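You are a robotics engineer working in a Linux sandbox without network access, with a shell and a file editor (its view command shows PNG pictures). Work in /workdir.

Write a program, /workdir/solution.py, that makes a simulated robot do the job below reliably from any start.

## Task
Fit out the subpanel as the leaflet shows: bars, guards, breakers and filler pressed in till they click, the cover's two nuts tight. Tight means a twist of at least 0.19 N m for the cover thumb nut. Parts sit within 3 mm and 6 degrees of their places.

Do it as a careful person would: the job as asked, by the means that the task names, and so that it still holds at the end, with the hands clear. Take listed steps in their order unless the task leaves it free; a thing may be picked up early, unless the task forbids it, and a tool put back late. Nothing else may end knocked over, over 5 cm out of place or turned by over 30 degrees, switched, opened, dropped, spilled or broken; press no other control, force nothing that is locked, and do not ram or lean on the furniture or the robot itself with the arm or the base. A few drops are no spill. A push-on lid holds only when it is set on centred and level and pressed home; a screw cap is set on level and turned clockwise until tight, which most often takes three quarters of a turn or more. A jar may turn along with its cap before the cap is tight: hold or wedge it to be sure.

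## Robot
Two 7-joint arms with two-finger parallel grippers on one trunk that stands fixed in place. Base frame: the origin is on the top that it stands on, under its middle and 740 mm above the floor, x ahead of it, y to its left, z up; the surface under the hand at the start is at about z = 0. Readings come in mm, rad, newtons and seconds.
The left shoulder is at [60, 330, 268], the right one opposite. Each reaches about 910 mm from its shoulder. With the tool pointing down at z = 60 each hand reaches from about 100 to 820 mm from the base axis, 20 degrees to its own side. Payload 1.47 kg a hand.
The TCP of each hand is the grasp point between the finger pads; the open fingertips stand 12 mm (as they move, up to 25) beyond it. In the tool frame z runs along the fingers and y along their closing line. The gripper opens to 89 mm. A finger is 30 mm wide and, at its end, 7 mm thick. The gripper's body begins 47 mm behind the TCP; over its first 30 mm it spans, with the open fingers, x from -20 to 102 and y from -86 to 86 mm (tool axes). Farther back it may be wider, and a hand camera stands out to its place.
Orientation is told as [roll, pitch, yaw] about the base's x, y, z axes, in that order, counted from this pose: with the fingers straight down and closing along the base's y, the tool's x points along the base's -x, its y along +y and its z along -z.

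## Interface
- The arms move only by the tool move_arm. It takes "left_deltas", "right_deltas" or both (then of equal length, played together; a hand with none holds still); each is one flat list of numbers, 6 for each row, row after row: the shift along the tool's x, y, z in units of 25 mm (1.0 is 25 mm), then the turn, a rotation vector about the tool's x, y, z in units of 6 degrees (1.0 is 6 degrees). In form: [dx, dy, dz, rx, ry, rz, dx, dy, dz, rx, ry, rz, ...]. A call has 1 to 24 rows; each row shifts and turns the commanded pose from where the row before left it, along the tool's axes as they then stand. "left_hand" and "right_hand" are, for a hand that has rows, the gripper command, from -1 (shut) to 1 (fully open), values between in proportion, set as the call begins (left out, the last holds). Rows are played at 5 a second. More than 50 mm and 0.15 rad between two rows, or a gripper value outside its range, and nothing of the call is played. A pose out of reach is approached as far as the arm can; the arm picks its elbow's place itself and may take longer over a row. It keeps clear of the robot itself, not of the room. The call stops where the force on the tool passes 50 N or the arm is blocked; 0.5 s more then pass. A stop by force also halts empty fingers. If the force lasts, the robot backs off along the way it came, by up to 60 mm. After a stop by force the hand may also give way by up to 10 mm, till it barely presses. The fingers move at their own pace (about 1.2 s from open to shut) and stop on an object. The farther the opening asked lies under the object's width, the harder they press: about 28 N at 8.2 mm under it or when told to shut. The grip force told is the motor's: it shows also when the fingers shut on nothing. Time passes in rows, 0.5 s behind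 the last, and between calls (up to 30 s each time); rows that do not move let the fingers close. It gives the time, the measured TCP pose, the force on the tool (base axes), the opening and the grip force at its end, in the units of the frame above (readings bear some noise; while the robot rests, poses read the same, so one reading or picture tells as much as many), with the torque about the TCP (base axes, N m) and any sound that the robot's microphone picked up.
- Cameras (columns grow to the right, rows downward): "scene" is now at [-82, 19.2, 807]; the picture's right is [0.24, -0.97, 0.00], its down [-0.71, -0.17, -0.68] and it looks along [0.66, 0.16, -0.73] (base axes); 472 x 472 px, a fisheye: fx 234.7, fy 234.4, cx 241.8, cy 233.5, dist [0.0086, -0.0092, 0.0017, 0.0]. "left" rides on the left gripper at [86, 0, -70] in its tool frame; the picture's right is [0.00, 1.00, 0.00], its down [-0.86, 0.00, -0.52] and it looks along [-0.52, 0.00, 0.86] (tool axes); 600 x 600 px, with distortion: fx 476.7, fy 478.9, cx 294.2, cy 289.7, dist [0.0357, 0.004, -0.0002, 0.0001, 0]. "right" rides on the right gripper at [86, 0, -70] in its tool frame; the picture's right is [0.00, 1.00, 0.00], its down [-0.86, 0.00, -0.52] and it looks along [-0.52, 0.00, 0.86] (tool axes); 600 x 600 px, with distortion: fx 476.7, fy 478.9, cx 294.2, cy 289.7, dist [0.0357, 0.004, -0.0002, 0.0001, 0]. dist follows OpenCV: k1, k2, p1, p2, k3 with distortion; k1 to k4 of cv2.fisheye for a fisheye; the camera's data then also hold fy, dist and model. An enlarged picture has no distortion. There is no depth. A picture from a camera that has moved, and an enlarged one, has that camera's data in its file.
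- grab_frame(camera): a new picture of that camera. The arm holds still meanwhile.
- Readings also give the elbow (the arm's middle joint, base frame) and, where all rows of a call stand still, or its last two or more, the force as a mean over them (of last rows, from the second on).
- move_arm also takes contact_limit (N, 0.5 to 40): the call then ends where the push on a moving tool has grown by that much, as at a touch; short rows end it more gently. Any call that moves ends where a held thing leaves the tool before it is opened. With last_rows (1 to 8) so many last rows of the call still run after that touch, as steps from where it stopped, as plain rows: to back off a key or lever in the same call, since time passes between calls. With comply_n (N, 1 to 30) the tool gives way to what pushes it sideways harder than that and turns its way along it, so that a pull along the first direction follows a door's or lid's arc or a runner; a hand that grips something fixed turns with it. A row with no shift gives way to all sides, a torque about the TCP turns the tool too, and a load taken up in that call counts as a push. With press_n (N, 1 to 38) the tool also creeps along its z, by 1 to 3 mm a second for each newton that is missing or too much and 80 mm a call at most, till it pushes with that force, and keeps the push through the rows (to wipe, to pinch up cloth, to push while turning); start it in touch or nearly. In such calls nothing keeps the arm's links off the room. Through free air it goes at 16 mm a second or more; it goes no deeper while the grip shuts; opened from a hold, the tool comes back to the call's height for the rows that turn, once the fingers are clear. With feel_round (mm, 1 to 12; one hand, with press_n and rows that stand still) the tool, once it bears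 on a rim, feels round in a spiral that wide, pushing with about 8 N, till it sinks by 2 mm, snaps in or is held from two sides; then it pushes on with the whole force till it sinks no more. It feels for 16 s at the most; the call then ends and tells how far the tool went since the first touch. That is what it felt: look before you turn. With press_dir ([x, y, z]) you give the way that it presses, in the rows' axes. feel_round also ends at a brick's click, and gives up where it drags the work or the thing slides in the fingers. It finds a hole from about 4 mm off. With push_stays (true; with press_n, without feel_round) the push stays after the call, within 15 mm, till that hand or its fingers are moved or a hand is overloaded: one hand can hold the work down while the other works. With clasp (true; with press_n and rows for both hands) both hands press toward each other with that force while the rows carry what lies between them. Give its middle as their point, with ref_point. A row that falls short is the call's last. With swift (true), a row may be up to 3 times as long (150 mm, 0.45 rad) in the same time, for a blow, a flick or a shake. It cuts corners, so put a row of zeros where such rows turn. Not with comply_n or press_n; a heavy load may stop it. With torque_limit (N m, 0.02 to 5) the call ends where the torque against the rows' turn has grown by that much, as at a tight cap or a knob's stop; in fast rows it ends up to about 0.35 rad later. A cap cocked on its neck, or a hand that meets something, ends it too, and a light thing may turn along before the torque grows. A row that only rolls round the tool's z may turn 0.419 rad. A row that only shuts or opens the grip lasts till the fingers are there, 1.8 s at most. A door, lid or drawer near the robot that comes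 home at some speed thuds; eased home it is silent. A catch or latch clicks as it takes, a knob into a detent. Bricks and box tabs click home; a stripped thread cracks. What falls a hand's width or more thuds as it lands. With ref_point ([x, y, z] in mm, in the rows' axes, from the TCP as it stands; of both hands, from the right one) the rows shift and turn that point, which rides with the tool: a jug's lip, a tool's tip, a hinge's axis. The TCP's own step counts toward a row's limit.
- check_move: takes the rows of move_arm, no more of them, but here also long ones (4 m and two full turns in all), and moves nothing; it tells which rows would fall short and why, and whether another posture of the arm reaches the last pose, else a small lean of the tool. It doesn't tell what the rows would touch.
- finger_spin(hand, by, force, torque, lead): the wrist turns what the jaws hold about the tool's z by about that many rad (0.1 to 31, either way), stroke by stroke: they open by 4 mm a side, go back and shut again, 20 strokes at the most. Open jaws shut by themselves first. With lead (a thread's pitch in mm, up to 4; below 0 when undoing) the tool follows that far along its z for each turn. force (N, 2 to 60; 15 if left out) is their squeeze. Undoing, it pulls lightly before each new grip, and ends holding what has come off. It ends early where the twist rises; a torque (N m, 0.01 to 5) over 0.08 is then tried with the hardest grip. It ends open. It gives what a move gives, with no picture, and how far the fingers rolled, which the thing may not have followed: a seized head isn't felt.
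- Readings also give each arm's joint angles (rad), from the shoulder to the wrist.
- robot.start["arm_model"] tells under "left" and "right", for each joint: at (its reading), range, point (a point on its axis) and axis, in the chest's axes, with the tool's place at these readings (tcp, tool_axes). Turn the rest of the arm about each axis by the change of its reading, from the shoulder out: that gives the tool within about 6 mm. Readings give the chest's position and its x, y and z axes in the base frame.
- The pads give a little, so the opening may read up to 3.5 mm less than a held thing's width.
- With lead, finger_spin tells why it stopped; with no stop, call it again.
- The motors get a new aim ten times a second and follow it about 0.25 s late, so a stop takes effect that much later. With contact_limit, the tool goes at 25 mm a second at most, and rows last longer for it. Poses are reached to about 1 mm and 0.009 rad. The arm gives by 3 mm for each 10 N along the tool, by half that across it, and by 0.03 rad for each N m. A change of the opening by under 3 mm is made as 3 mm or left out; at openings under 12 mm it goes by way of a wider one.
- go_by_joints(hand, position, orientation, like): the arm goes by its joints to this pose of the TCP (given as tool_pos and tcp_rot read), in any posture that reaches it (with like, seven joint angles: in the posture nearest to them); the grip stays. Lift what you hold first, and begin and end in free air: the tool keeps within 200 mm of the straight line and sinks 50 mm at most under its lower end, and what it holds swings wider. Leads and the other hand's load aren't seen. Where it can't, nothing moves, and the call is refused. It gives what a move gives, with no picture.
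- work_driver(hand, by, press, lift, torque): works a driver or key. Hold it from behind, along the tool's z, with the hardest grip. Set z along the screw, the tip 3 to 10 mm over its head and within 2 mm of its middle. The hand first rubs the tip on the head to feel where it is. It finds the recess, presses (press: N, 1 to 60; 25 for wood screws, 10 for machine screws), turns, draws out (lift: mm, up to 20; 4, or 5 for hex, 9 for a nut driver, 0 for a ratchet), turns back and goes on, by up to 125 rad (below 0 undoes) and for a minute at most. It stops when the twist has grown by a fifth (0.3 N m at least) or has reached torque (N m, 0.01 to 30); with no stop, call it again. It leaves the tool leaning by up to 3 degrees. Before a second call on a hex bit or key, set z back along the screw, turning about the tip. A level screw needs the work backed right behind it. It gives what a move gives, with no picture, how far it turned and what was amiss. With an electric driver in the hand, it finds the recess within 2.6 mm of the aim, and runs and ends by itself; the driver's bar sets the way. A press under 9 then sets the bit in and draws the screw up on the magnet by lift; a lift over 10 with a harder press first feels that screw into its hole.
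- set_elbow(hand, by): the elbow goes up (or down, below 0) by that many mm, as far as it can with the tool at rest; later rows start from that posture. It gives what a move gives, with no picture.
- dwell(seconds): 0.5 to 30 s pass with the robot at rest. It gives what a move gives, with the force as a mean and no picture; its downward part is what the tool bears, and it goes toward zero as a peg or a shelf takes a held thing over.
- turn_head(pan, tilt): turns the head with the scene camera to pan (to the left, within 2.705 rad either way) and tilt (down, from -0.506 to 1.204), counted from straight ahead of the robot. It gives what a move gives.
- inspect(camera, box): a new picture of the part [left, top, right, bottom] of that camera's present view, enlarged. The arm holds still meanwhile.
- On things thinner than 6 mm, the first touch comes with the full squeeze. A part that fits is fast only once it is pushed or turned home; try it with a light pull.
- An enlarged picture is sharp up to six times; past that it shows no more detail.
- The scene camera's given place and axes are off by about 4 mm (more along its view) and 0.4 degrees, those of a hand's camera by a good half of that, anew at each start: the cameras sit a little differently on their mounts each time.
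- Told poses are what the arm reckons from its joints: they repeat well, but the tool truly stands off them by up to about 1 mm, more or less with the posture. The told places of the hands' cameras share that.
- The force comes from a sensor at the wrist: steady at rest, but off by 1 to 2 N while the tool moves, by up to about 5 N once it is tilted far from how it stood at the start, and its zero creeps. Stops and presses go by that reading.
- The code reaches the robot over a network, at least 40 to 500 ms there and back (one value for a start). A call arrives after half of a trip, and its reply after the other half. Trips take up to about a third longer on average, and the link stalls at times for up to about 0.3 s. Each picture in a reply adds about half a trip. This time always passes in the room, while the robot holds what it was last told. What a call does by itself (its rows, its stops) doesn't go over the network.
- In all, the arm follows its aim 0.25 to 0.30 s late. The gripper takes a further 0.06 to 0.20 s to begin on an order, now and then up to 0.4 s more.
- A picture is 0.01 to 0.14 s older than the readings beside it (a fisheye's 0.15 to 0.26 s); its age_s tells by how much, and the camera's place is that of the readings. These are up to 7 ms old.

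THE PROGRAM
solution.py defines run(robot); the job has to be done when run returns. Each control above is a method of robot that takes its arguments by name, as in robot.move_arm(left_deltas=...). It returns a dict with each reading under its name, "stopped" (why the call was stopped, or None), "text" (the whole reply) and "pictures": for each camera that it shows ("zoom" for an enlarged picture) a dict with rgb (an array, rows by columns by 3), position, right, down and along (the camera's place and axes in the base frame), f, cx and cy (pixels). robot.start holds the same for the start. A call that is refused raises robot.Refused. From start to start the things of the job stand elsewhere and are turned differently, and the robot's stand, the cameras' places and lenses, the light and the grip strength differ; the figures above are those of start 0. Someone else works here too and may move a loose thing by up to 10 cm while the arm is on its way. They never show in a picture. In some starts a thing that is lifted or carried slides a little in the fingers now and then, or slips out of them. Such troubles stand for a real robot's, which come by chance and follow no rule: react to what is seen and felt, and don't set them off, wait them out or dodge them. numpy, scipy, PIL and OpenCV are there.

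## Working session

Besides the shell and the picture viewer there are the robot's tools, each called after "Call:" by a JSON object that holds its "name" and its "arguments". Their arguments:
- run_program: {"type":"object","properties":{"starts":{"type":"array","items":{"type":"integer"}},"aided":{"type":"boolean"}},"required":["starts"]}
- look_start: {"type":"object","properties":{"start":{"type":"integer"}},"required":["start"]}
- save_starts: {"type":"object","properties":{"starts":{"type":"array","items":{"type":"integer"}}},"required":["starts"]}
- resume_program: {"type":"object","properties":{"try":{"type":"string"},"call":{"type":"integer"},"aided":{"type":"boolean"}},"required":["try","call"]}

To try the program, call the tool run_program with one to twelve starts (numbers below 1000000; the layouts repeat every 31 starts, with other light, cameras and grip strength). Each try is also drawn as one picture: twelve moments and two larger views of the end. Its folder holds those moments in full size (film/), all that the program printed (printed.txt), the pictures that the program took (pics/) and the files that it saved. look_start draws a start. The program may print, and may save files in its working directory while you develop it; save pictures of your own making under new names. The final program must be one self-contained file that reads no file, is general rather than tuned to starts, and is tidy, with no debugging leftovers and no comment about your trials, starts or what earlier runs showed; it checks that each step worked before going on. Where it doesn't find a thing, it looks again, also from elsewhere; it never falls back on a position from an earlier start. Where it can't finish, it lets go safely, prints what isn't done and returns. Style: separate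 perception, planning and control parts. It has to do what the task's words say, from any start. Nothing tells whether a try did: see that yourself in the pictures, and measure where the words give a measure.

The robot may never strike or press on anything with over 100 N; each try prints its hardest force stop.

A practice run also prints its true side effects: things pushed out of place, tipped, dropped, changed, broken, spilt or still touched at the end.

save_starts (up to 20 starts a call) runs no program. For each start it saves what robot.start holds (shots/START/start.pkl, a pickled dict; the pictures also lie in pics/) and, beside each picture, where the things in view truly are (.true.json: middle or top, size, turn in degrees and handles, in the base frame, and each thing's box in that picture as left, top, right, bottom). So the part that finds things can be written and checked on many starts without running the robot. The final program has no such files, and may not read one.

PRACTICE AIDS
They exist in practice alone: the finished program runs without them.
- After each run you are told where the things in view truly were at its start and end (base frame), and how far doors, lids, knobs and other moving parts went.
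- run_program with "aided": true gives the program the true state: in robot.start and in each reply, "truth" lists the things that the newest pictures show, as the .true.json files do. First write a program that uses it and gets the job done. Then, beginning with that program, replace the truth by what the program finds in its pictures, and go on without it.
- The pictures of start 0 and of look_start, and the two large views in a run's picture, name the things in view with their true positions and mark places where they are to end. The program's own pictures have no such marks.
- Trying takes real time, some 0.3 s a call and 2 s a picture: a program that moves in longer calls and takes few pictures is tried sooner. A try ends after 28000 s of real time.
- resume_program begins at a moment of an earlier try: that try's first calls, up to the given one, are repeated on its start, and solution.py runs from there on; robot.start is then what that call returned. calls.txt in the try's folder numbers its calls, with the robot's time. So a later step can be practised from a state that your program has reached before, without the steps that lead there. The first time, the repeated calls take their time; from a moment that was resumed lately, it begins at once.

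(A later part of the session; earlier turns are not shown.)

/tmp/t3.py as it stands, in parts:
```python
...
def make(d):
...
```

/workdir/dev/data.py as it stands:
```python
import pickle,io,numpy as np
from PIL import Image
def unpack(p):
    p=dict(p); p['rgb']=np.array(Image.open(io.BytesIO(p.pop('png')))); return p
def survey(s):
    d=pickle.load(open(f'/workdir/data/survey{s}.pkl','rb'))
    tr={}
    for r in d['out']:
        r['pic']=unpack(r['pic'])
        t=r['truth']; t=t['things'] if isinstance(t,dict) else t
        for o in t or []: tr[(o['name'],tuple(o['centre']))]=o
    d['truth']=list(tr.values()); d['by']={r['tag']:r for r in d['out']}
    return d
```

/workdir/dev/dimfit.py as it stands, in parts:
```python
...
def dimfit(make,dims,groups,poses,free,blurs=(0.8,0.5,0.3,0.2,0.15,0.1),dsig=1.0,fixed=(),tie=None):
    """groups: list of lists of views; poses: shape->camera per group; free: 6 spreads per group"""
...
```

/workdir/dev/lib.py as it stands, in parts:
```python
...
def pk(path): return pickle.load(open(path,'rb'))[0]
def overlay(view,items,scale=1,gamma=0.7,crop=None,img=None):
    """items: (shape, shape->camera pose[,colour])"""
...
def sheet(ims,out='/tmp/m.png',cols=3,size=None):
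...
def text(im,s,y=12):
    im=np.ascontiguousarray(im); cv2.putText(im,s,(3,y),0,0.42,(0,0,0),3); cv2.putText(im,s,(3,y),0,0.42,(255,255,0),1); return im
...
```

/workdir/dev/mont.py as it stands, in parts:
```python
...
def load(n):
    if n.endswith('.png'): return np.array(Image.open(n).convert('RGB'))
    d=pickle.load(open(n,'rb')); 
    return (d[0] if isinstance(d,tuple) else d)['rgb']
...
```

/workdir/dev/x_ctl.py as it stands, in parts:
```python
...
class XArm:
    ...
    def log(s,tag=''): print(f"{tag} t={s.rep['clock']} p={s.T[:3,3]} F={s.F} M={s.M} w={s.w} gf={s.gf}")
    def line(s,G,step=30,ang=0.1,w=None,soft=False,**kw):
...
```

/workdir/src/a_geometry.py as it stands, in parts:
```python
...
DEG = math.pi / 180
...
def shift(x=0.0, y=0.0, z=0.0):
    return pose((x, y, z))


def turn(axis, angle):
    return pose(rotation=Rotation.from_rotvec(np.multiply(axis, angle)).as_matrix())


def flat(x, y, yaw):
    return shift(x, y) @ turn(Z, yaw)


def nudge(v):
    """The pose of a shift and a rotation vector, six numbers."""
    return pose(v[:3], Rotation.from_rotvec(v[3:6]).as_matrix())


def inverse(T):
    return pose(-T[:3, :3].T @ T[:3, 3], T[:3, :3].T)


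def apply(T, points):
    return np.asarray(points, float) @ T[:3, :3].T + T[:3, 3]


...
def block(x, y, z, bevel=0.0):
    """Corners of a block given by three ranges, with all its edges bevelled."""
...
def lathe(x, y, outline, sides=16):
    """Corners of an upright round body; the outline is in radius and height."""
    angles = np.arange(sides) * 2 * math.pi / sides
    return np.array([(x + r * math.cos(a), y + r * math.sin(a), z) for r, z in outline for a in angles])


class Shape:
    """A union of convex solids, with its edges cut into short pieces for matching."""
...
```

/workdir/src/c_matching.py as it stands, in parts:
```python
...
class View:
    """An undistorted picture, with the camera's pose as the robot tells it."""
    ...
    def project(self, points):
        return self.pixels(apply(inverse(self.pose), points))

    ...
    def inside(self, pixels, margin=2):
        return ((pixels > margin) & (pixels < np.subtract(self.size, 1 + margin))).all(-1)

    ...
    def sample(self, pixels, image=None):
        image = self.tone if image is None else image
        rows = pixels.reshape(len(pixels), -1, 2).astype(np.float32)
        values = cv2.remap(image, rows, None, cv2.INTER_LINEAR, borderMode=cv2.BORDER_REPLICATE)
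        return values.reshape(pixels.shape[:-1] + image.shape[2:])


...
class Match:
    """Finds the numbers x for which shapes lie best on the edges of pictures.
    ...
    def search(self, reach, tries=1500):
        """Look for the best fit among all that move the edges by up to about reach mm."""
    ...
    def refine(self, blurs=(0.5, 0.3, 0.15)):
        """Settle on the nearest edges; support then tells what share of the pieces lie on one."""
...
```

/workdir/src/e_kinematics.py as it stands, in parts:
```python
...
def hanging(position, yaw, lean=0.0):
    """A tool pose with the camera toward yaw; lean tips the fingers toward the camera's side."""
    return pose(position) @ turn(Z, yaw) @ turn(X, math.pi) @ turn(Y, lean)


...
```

View /tmp/m.png

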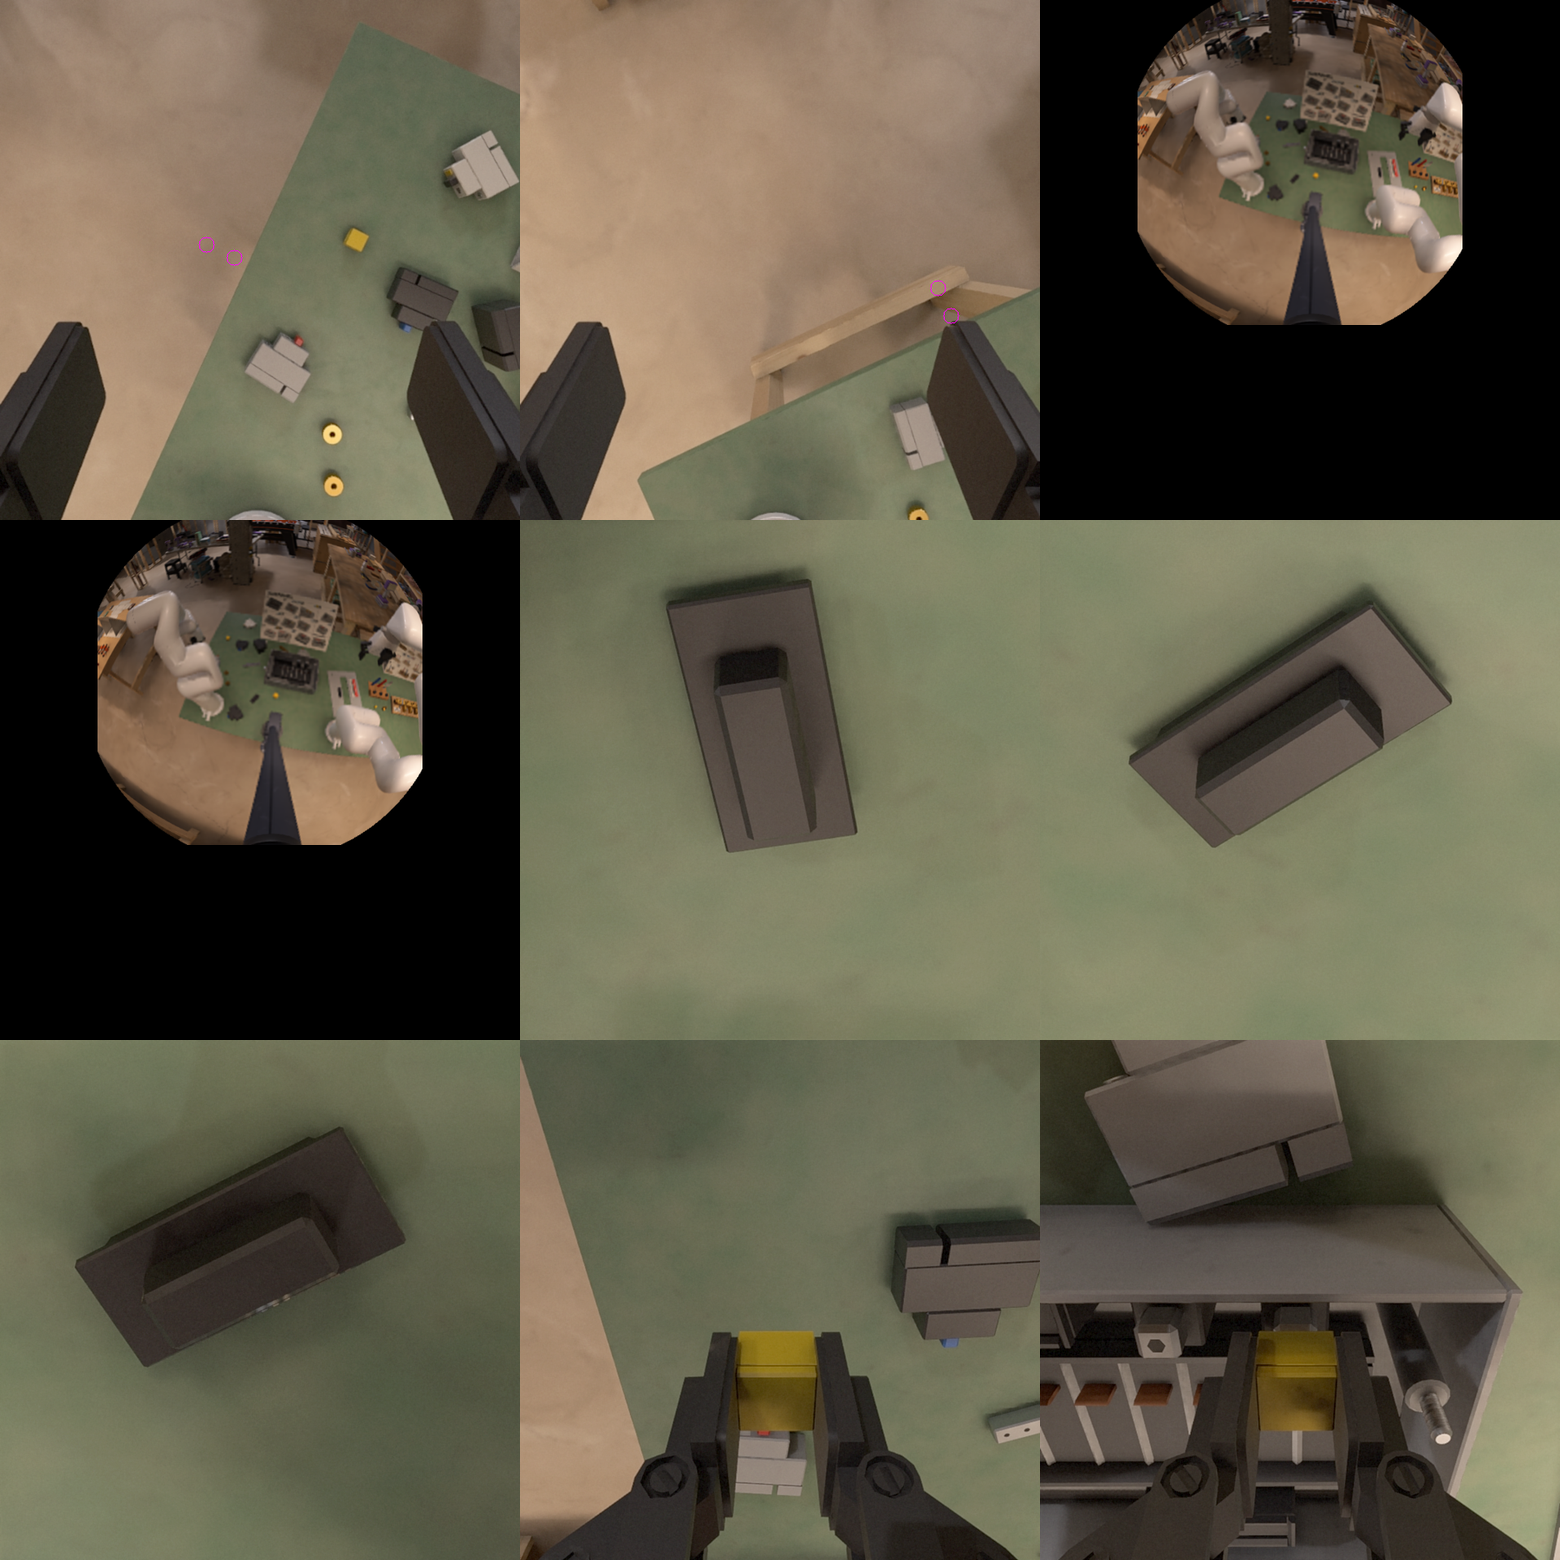

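```bash
cd /workdir; cat > /tmp/t6.py <<'E'
import sys; sys.path.insert(0,'/workdir/dev')
from lib import *
from data import survey
ims=[]
for s,t in((0,'left-25'),(0,'left25'),(5,'left-75'),(9,'right35'),(12,'left-25'),(14,'left-25'),(17,'right-10'),(22,'left-75')):
    v=View(survey(s)['by'][t]['pic']); ims.append(text(overlay(v,[],gamma=1),f'{s} {t}'))
    l=np.log(cv2.GaussianBlur(v.rgb.astype(np.float32),(0,0),0.8)+8); g=l[...,1]-0.7*l[...,0]-0.3*l[...,2]
    ims.append(cv2.cvtColor(np.clip((g+0.15)*500,0,255).astype('uint8'),cv2.COLOR_GRAY2RGB))
sheet(ims,cols=4,size=450)
E
python3 /tmp/t6.py
```

```text
(no output)
```

View /tmp/m.png

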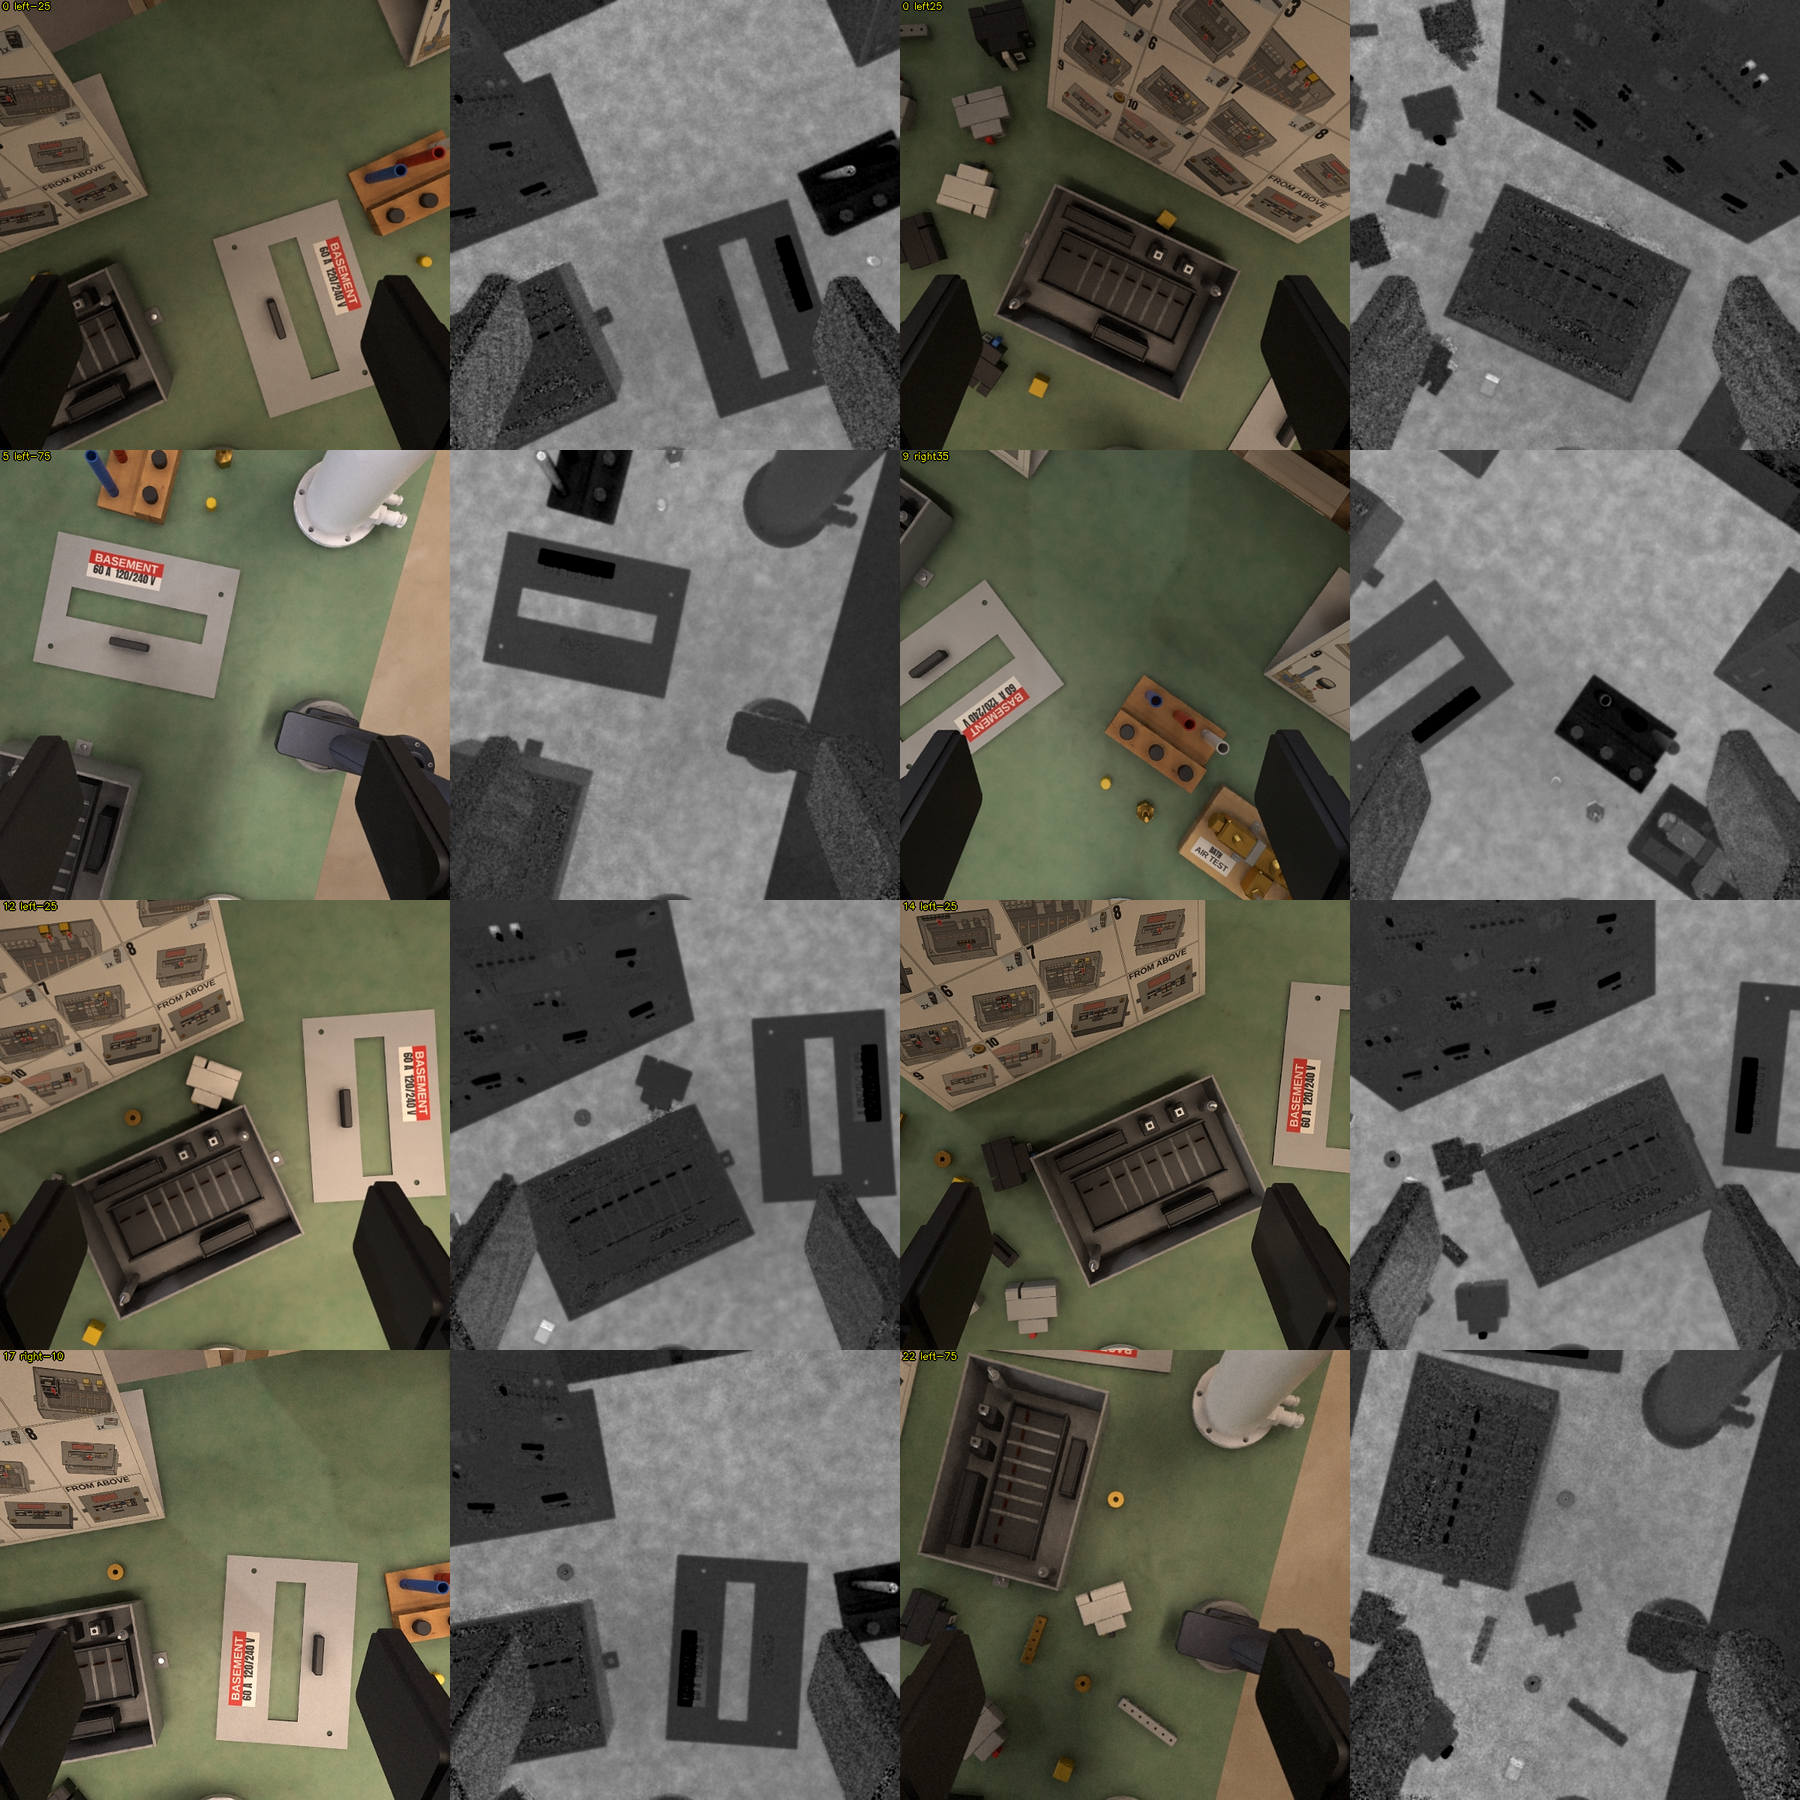

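```bash
cd /workdir; cat > /tmp/t7.py <<'E'
import sys; sys.path.insert(0,'/workdir/dev')
from lib import *
cal=nudge(np.load('/tmp/x011b.npy')[:6])
ims=[]
for k,w in((0,'1'),(1,'1'),(0,'-0.46'),(1,'-0.46'),(0,'0.1'),(1,'0.1')):
    v=View(pk(f'/workdir/runs/011_start3/grip{k}_{w}.pkl')); v.pose=v.told@cal
    T=hanging((379.8,200.1,230),k*1.57)
    # rectify onto the tool's plane facing the camera
    s=3; a=np.arange(-110,110,1/s); z=np.arange(-175,45,1/s)
    A,Zz=np.meshgrid(a,z); P=np.stack([A,0*A,Zz] if k==0 else [0*A-15,A,Zz],-1)
    im=v.sample(v.project(apply(T,P)),v.rgb); im=(255*(im/255.)**0.45).astype('uint8').copy()
    for t in range(-100,101,20): cv2.line(im,((t+110)*s,0),((t+110)*s,12),(255,0,0)); cv2.putText(im,str(t),((t+110)*s-10,24),0,0.4,(255,0,0))
    for t in range(-160,41,20): cv2.line(im,(0,(t+175)*s),(12,(t+175)*s),(255,0,0)); cv2.putText(im,str(t),(14,(t+175)*s+4),0,0.4,(255,0,0))
    for t in range(-100,101,10):
        for u in range(-170,41,10): cv2.circle(im,((t+110)*s,(u+175)*s),1 if (t%20 or u%20) else 2,(255,255,0) if t and u else (255,0,255),-1)
    if k==1 or w=='1': ims.append(im)
sheet(ims,cols=2)
E
python3 /tmp/t7.py; python3 -c "
import pickle,numpy as np
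s=pickle.load(open('/workdir/shots/3/start.pkl','rb'))
for h in('left','right'):
    m=s['arm_model'][h]; print(h); [print(k,np.round(v,3).tolist()) for k,v in m.items()]
"
```

```text
left
at [1.253, -0.638, -0.796, 2.108, -0.44, 1.517, -2.551]
range [[-3.054, 3.054], [-2.025, 2.059], [-3.054, 3.054], [-0.052, 3.159], [-3.054, 3.054], [-1.658, 3.107], [-3.054, 3.054]]
point [[60.0, 330.0, 0.0], [60.0, 330.0, 0.0], [5.5, 495.7, 235.4], [50.4, 479.4, 257.3], [355.9, 314.2, 309.2], [355.9, 314.2, 309.2], [419.0, 271.9, 212.2]]
axis [[0.0, 0.0, -1.0], [0.95, 0.312, 0.0], [0.186, -0.566, -0.804], [0.485, 0.764, -0.425], [-0.829, 0.556, 0.053], [0.557, 0.83, 0.0], [-0.0, 0.0, 1.0]]Traceback (most recent call last):
  File "<string>", line 5, in <module>
    m=s['arm_model'][h]; print(h); [print(k,np.round(v,3).tolist()) for k,v in m.items()]
                                            ~~~~~~~~^^^^^
    return _wrapfunc(a, 'round', decimals=decimals, out=out)
    return _wrapit(obj, method, *args, **kwds)
    result = getattr(arr, method)(*args, **kwds)
numpy._core._exceptions._UFuncOutputCastingError: Cannot cast ufunc 'multiply' output from dtype('float64') to dtype('bool') with casting rule 'same_kind'
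```

View /tmp/m.png

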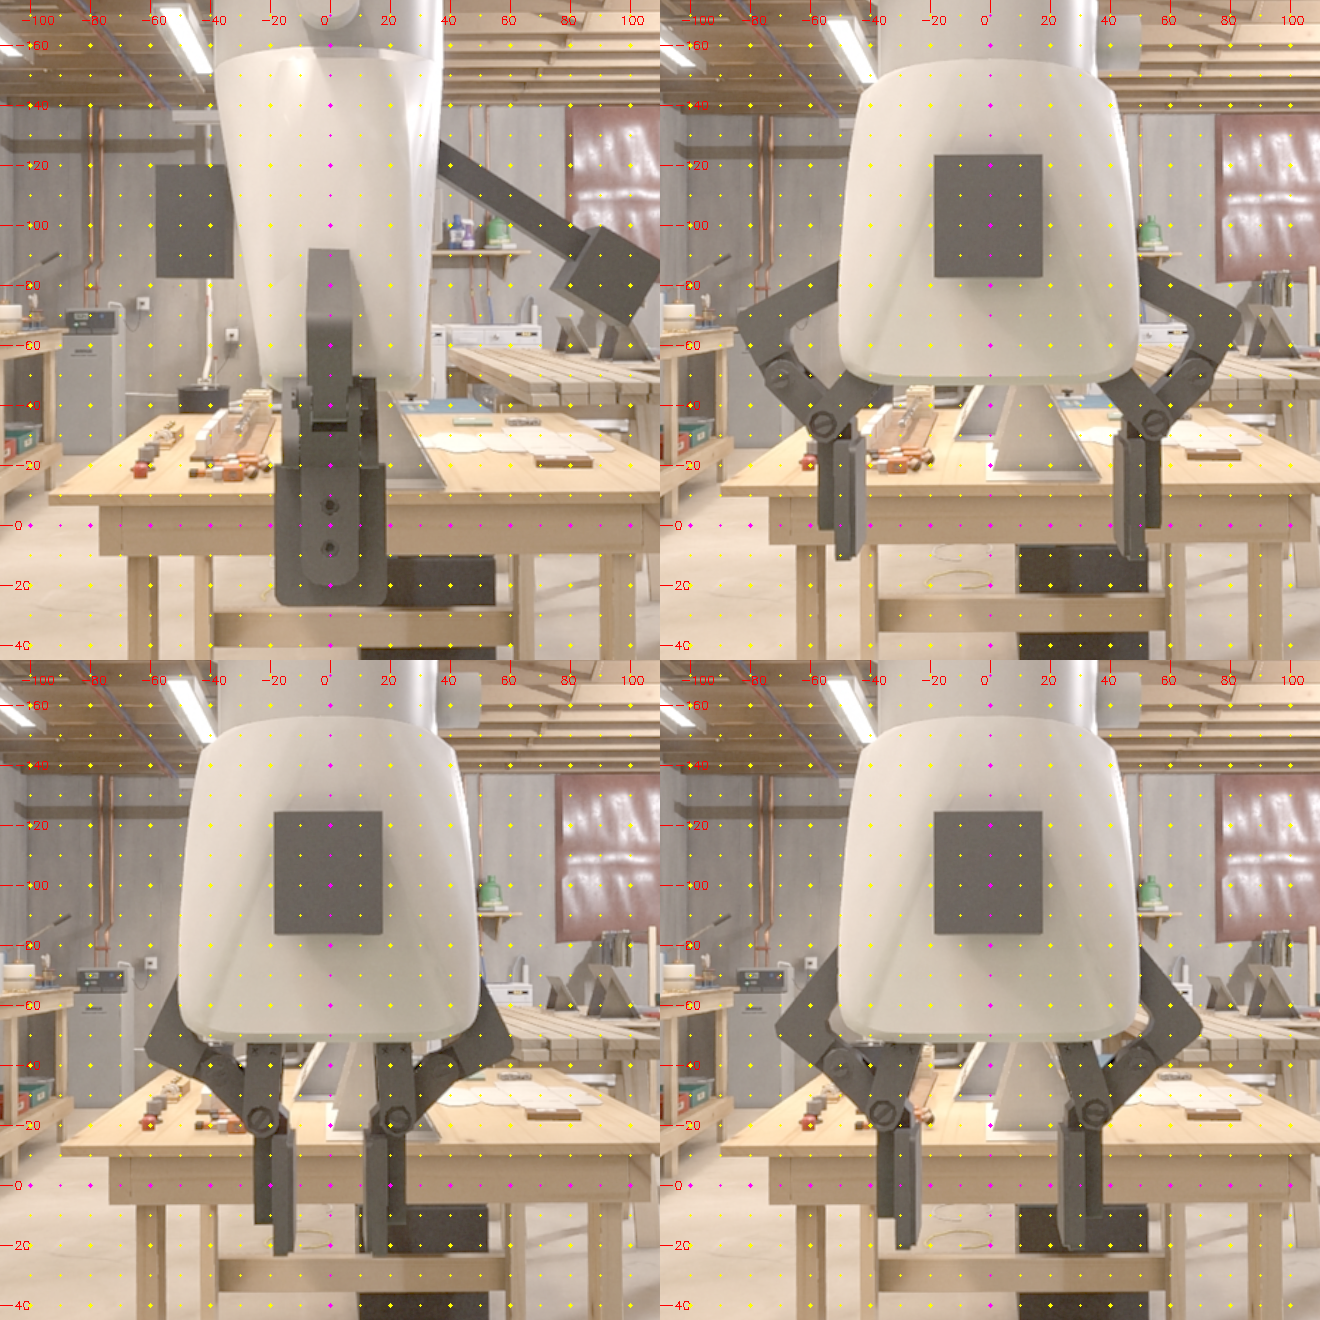

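```bash
cd /workdir; cat > /tmp/t8.py <<'E'
import sys; sys.path.insert(0,'/workdir/dev'); sys.path.insert(0,'/tmp')
from dimfit import *
from types import SimpleNamespace as NS
def go(vs,make,dims,T0s,fixed=(),dsig=1,reach=5):
    S=make(dims); poses=[]
    best=None
    for T0 in T0s:
        c=apply(T0,(S.low+S.high)/2)
        f=lambda x,T0=T0: shift(*c)@flat(*x[:3])@shift(*-c)@shift(z=x[3])@T0
        m=Match([(v,S,(lambda x,v=v,f=f: inverse(v.pose)@f(x))) for v in vs],[2,2,.03,1]).search(reach,1000).refine()
        if best is None or m.support>best[0]: best=(m.support,f(m.x),m.x)
    print('%.2f'%best[0],best[2]); T=best[1]
    for v in vs:
        m=Match([(v,S,lambda x: inverse(v.pose)@flat(x[0],x[1],0)@T)],[1,1]).search(2.5,300); poses.append(m.terms[0][2](m.x))
    dims,poses,acc=dimfit(make,dims,[[v] for v in vs],poses,[.5,.5,.5,.003,.003,.003],fixed=fixed,blurs=(.8,.6,.4,.3,.2,.15,.1),dsig=dsig)
    S=make(dims); return [overlay(v,[(S,p)],gamma=.55) for v,p in zip(vs,poses)]
def filler(d):
    d=NS(**d); return Shape([block((-d.px,d.px),(-d.py,d.py),(0,d.z0)),block((-12,12),(-26,26),(d.z0,d.z1),0.4),block((-d.hx,d.hx),(-d.hy,d.hy),(d.z1,d.z2),d.bev)],7.93)
def bar(d):
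    d=NS(**d); xs=(np.arange(7)-3)*d.p
    marks=[((x+d.hr*math.cos(a),s*6.5,d.hz+d.hr*math.sin(a)),(x+d.hr*math.cos(a+math.pi/4),s*6.5,d.hz+d.hr*math.sin(a+math.pi/4)),s*Y) for x in xs for s in(-1,1) for a in np.arange(8)*math.pi/4]
    return Shape([block((-50,50),(-6.5,6.5),(0,d.h),d.bev)]+[lathe(x,0,[(d.sr,d.h),(d.sr2,d.st)],8) for x in xs],7.93,marks)
def guard(d):
    d=NS(**d); return Shape([block((-11,11),(-11,11),(0,d.z0)),block((-11,11),(-11,11),(d.z0,d.z1),d.bev)],7.93)
V=lambda r,n:View(pk(f'/workdir/runs/{r}_start3/{n}.pkl'))
ims=go([V('013',f'filler{i}') for i in(1,2,3)],filler,dict(px=11,py=21.5,z0=6,z1=8,hx=5,hy=16,z2=18,bev=1.2),[flat(144,121,64*DEG)],fixed=('z2',))
ims+=go([V('006',f'neutral{i}') for i in range(4)],bar,dict(h=15,bev=1.2,p=13.7,hr=2.1,hz=7,sr=4,sr2=2.5,st=16.3),[shift(334,186,6.5)@turn(Z,(-69+k*180)*DEG)@turn(X,90*DEG)@shift(z=-8) for k in(0,1)])
ims+=go([V('006',f'guard{i}') for i in range(4)],guard,dict(z0=15,z1=19,bev=1),[flat(487,386,178*DEG)],fixed=('z1',))[:2]
sheet(ims,cols=3,size=500)
E
python3 /tmp/t8.py
```

```text
0.56 [-0.86 -0.13 -0.01 -3.  ]
support 0.65 px=10.41(0.20) py=21.63(0.53) z0=6.87(0.35) z1=7.73(0.22) hx=5.98(0.10) hy=15.95(0.14) bev=0.02(0.13)
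0.53 [-0.62 -0.03  0.01 -1.54]
support 0.75 h=16.00(0.14) bev=1.24(0.08) p=13.92(0.09) hr=2.10(0.13) hz=7.93(0.19) sr=4.03(0.99) sr2=2.49(1.00) st=16.09(0.35)
0.67 [-0.47  0.76 -0.   -1.28]
support 0.75 z0=14.90(0.23) bev=0.85(0.08)
```

View /tmp/m.png

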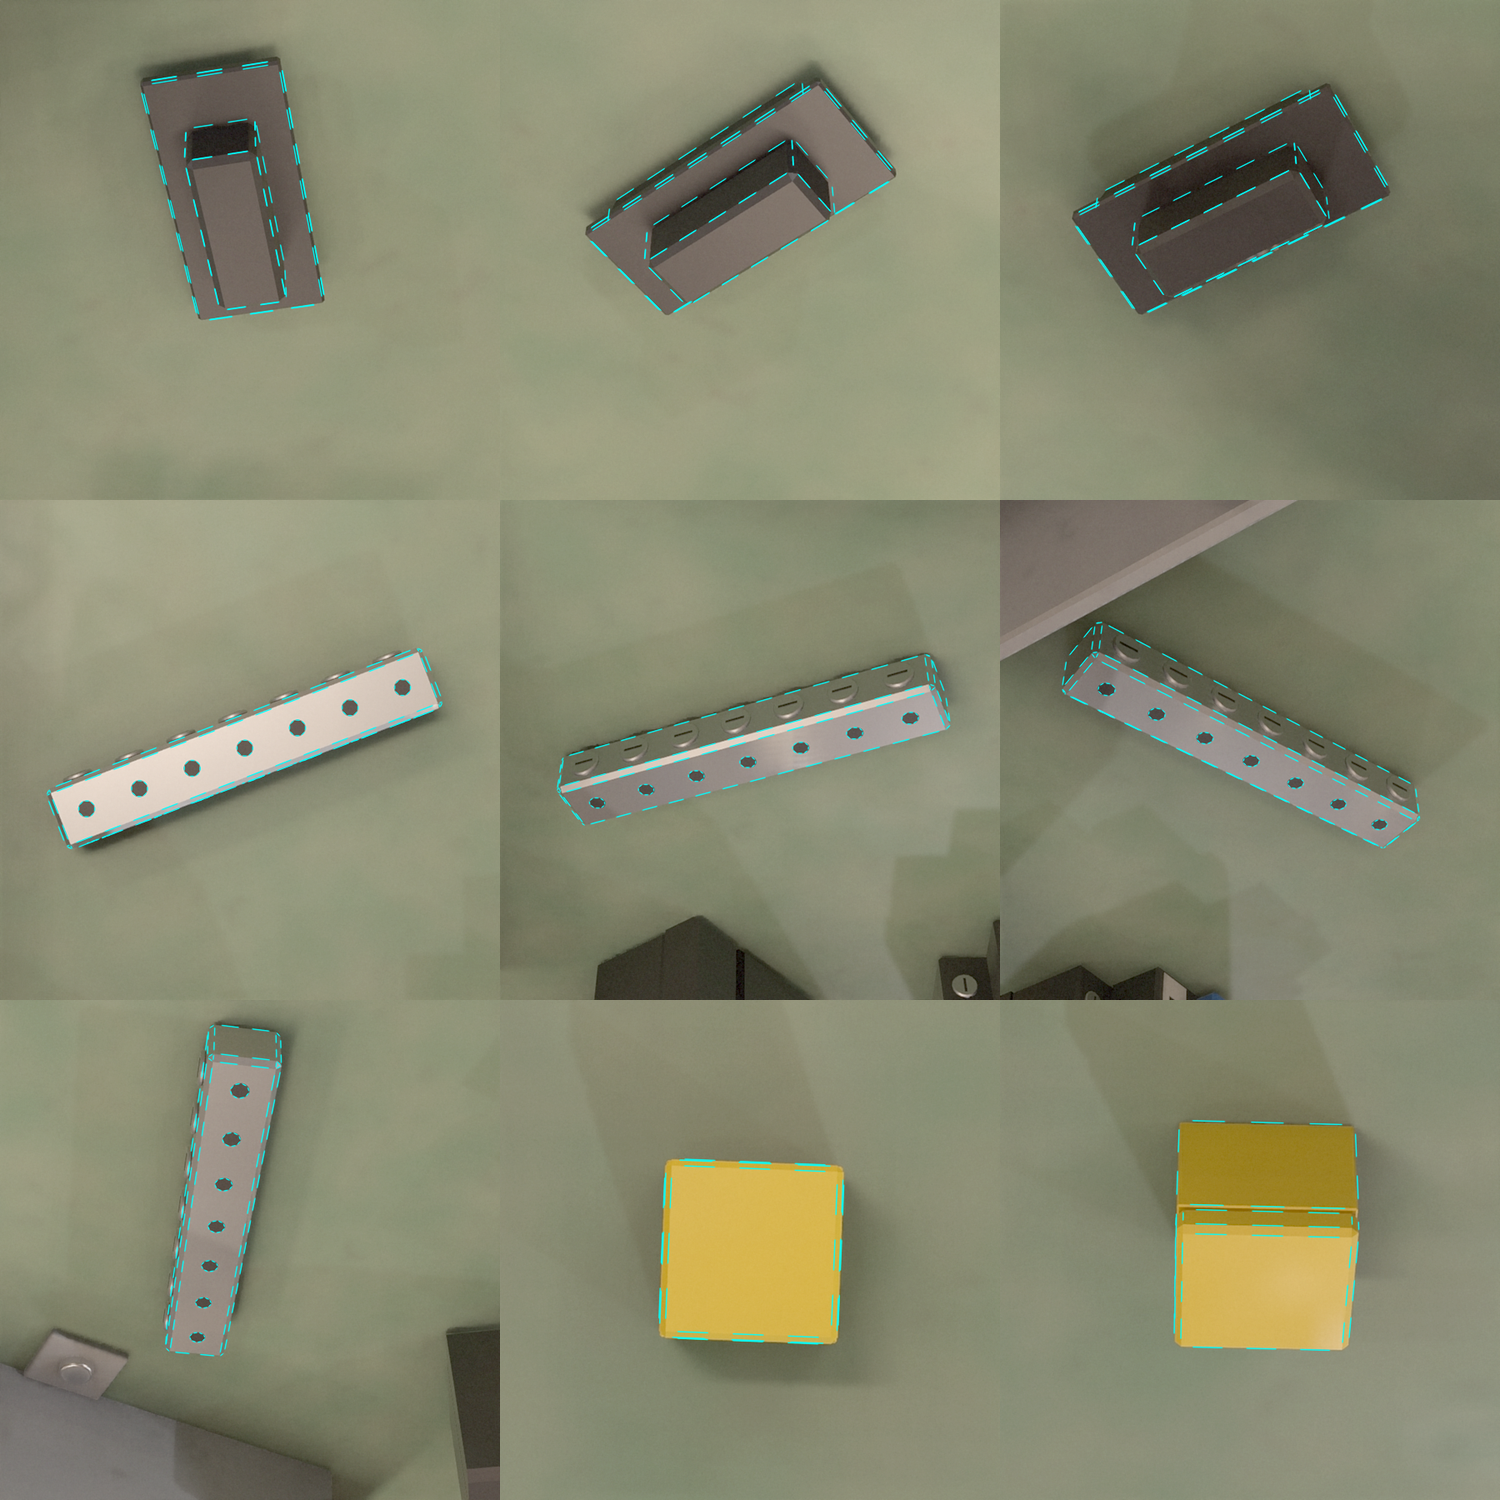

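```bash
cd /workdir; cat > /tmp/t9.py <<'E'
import sys; sys.path.insert(0,'/workdir/dev')
from lib import *
from data import survey
rng=np.random.default_rng(0)
for s in range(0,31):
    d=survey(s); out=[]
    cov=[o for o in d['truth'] if 'cover' in o['name'] and 'nut' not in o['name']][0]
    T=flat(*cov['centre'][:2],cov['yaw']*DEG)
    for cam in('left','right'):
        M=[];C=[]
        for r in d['out']:
            if not r['tag'].startswith(cam): continue
            v=View(r['pic']); l=np.log(cv2.GaussianBlur(v.rgb.astype(np.float32),(0,0),0.8)+8)
            f=np.stack([l[...,1]-0.85*l[...,0]-0.15*l[...,2],l[...,1]-l[...,2],l[...,1]],-1)
            px=v.project(apply(T,[[x,y,2] for x in(-125,125) for y in range(-50,50,5)])); px=px[v.inside(px)&(px[:,1]<350)]
            if len(px): C.append(v.sample(px,f).reshape(-1,3))
            g=f[:360].reshape(-1,3); g=g[(g[:,0]>0.02)&(g[:,2]>3.6)]
            if len(g)>20000: M.append(g[::20])
        if M:
            meds=[np.median(m[:,0]) for m in M]; M=np.vstack(M); C=np.vstack(C) if C else np.zeros((1,3))
            out.append(f"g {np.percentile(M[:,0],[3,50,97])} y {np.percentile(M[:,1],[3,50,97])} cov {np.median(C,0)[:2]}")
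    print(s,' | '.join(out))
E
python3 /tmp/t9.py
```

```text
0 g [0.04 0.08 0.13] y [0.3  0.35 0.39] cov [-0.08  0.14] | g [0.05 0.11 0.15] y [0.31 0.36 0.39] cov [-0.06  0.13]
1 g [0.04 0.08 0.12] y [0.3  0.35 0.39] cov [-0.09  0.14] | g [0.05 0.09 0.13] y [0.26 0.3  0.32] cov [-0.07  0.08]
2 g [0.03 0.08 0.13] y [0.22 0.29 0.34] cov [-0.08  0.1 ] | g [0.03 0.06 0.1 ] y [0.32 0.35 0.38] cov [-0.11  0.15]
3 g [0.03 0.08 0.12] y [0.27 0.32 0.37] cov [-0.09  0.14] | g [0.05 0.08 0.12] y [0.29 0.32 0.35] cov [-0.08  0.11]
4 g [0.06 0.1  0.14] y [0.27 0.33 0.36] cov [-0.07  0.11] | g [0.05 0.09 0.13] y [0.28 0.31 0.34] cov [-0.07  0.09]
5 g [0.07 0.12 0.16] y [0.18 0.24 0.28] cov [-0.05  0.03] | g [0.09 0.13 0.17] y [0.22 0.25 0.29] cov [-0.04  0.03]
6 g [0.03 0.07 0.11] y [0.3  0.35 0.39] cov [-0.1   0.13] | g [0.05 0.1  0.14] y [0.3  0.33 0.36] cov [-0.07  0.1 ]
7 g [0.05 0.1  0.16] y [0.27 0.32 0.36] cov [-0.07  0.14] | g [0.06 0.11 0.14] y [0.31 0.35 0.37] cov [-0.07  0.13]
8 g [0.05 0.1  0.15] y [0.22 0.29 0.33] cov [-0.07  0.09] | g [0.06 0.11 0.15] y [0.25 0.29 0.33] cov [-0.06  0.07]
9 g [0.03 0.07 0.11] y [0.25 0.31 0.34] cov [-0.1   0.11] | g [0.08 0.12 0.16] y [0.24 0.28 0.31] cov [-0.05  0.07]
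10 g [0.04 0.08 0.12] y [0.22 0.27 0.31] cov [-0.09  0.07] | g [0.06 0.1  0.14] y [0.22 0.26 0.28] cov [-0.06  0.03]
11 g [0.06 0.11 0.15] y [0.29 0.35 0.39] cov [-0.06  0.13] | g [0.05 0.09 0.13] y [0.32 0.35 0.38] cov [-0.08  0.13]
12 g [0.04 0.08 0.13] y [0.27 0.33 0.37] cov [-0.08  0.12] | g [0.04 0.08 0.12] y [0.28 0.31 0.34] cov [-0.09  0.09]
13 g [0.02 0.05 0.1 ] y [0.28 0.34 0.38] cov [-0.13  0.14] | g [0.04 0.08 0.12] y [0.27 0.3  0.34] cov [-0.09  0.08]
14 g [0.04 0.09 0.14] y [0.29 0.35 0.38] cov [-0.08  0.14] | g [0.07 0.12 0.16] y [0.28 0.33 0.36] cov [-0.05  0.11]
15 g [0.04 0.08 0.12] y [0.28 0.33 0.37] cov [-0.1   0.14] | g [0.03 0.07 0.11] y [0.32 0.35 0.39] cov [-0.09  0.14]
16 g [0.04 0.08 0.13] y [0.23 0.3  0.34] cov [-0.08  0.08] | g [0.05 0.09 0.13] y [0.29 0.33 0.36] cov [-0.08  0.09]
17 g [0.05 0.1  0.15] y [0.2  0.26 0.32] cov [0. 0.] | g [0.04 0.09 0.13] y [0.26 0.31 0.35] cov [-0.08  0.09]
18 g [0.03 0.08 0.13] y [0.25 0.31 0.37] cov [-0.09  0.12] | g [0.05 0.1  0.13] y [0.29 0.33 0.36] cov [-0.08  0.1 ]
19 g [0.03 0.08 0.14] y [0.28 0.33 0.39] cov [-0.07  0.14] | g [0.04 0.08 0.12] y [0.32 0.37 0.39] cov [0. 0.]
20 g [0.04 0.09 0.13] y [0.24 0.29 0.33] cov [-0.08  0.09] | g [0.05 0.09 0.13] y [0.26 0.3  0.33] cov [-0.08  0.08]
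21 g [0.03 0.08 0.13] y [0.27 0.32 0.37] cov [-0.1   0.16] | g [0.06 0.11 0.14] y [0.28 0.33 0.36] cov [-0.07  0.13]
22 g [0.04 0.1  0.15] y [0.26 0.32 0.37] cov [0. 0.] | g [0.07 0.12 0.16] y [0.29 0.33 0.36] cov [-0.06  0.13]
23 g [0.04 0.08 0.12] y [0.27 0.33 0.36] cov [-0.09  0.1 ] | g [0.02 0.04 0.07] y [0.34 0.36 0.39] cov [-0.14  0.12]
24 g [0.05 0.1  0.15] y [0.24 0.31 0.35] cov [-0.07  0.12] | g [0.05 0.1  0.14] y [0.27 0.32 0.36] cov [-0.06  0.1 ]
25 g [0.07 0.12 0.16] y [0.27 0.33 0.36] cov [-0.05  0.11] | g [0.06 0.1  0.14] y [0.32 0.36 0.38] cov [-0.07  0.12]
26 g [0.05 0.1  0.14] y [0.26 0.32 0.35] cov [-0.08  0.11] | g [0.04 0.09 0.13] y [0.31 0.34 0.38] cov [-0.09  0.12]
27 g [0.07 0.16 0.2 ] y [0.22 0.31 0.35] cov [-0.01  0.12] | g [0.05 0.1  0.13] y [0.34 0.37 0.4 ] cov [-0.08  0.17]
28 g [0.05 0.13 0.19] y [0.16 0.24 0.3 ] cov [0. 0.] | g [0.06 0.1  0.14] y [0.24 0.3  0.34] cov [-0.06  0.08]
29 g [0.03 0.08 0.14] y [0.26 0.32 0.37] cov [0. 0.] | g [0.05 0.09 0.13] y [0.31 0.36 0.39] cov [-0.08  0.13]
30 g [0.02 0.06 0.11] y [0.27 0.32 0.37] cov [-0.11  0.13] | g [0.05 0.09 0.13] y [0.26 0.31 0.34] cov [-0.08  0.1 ]
```

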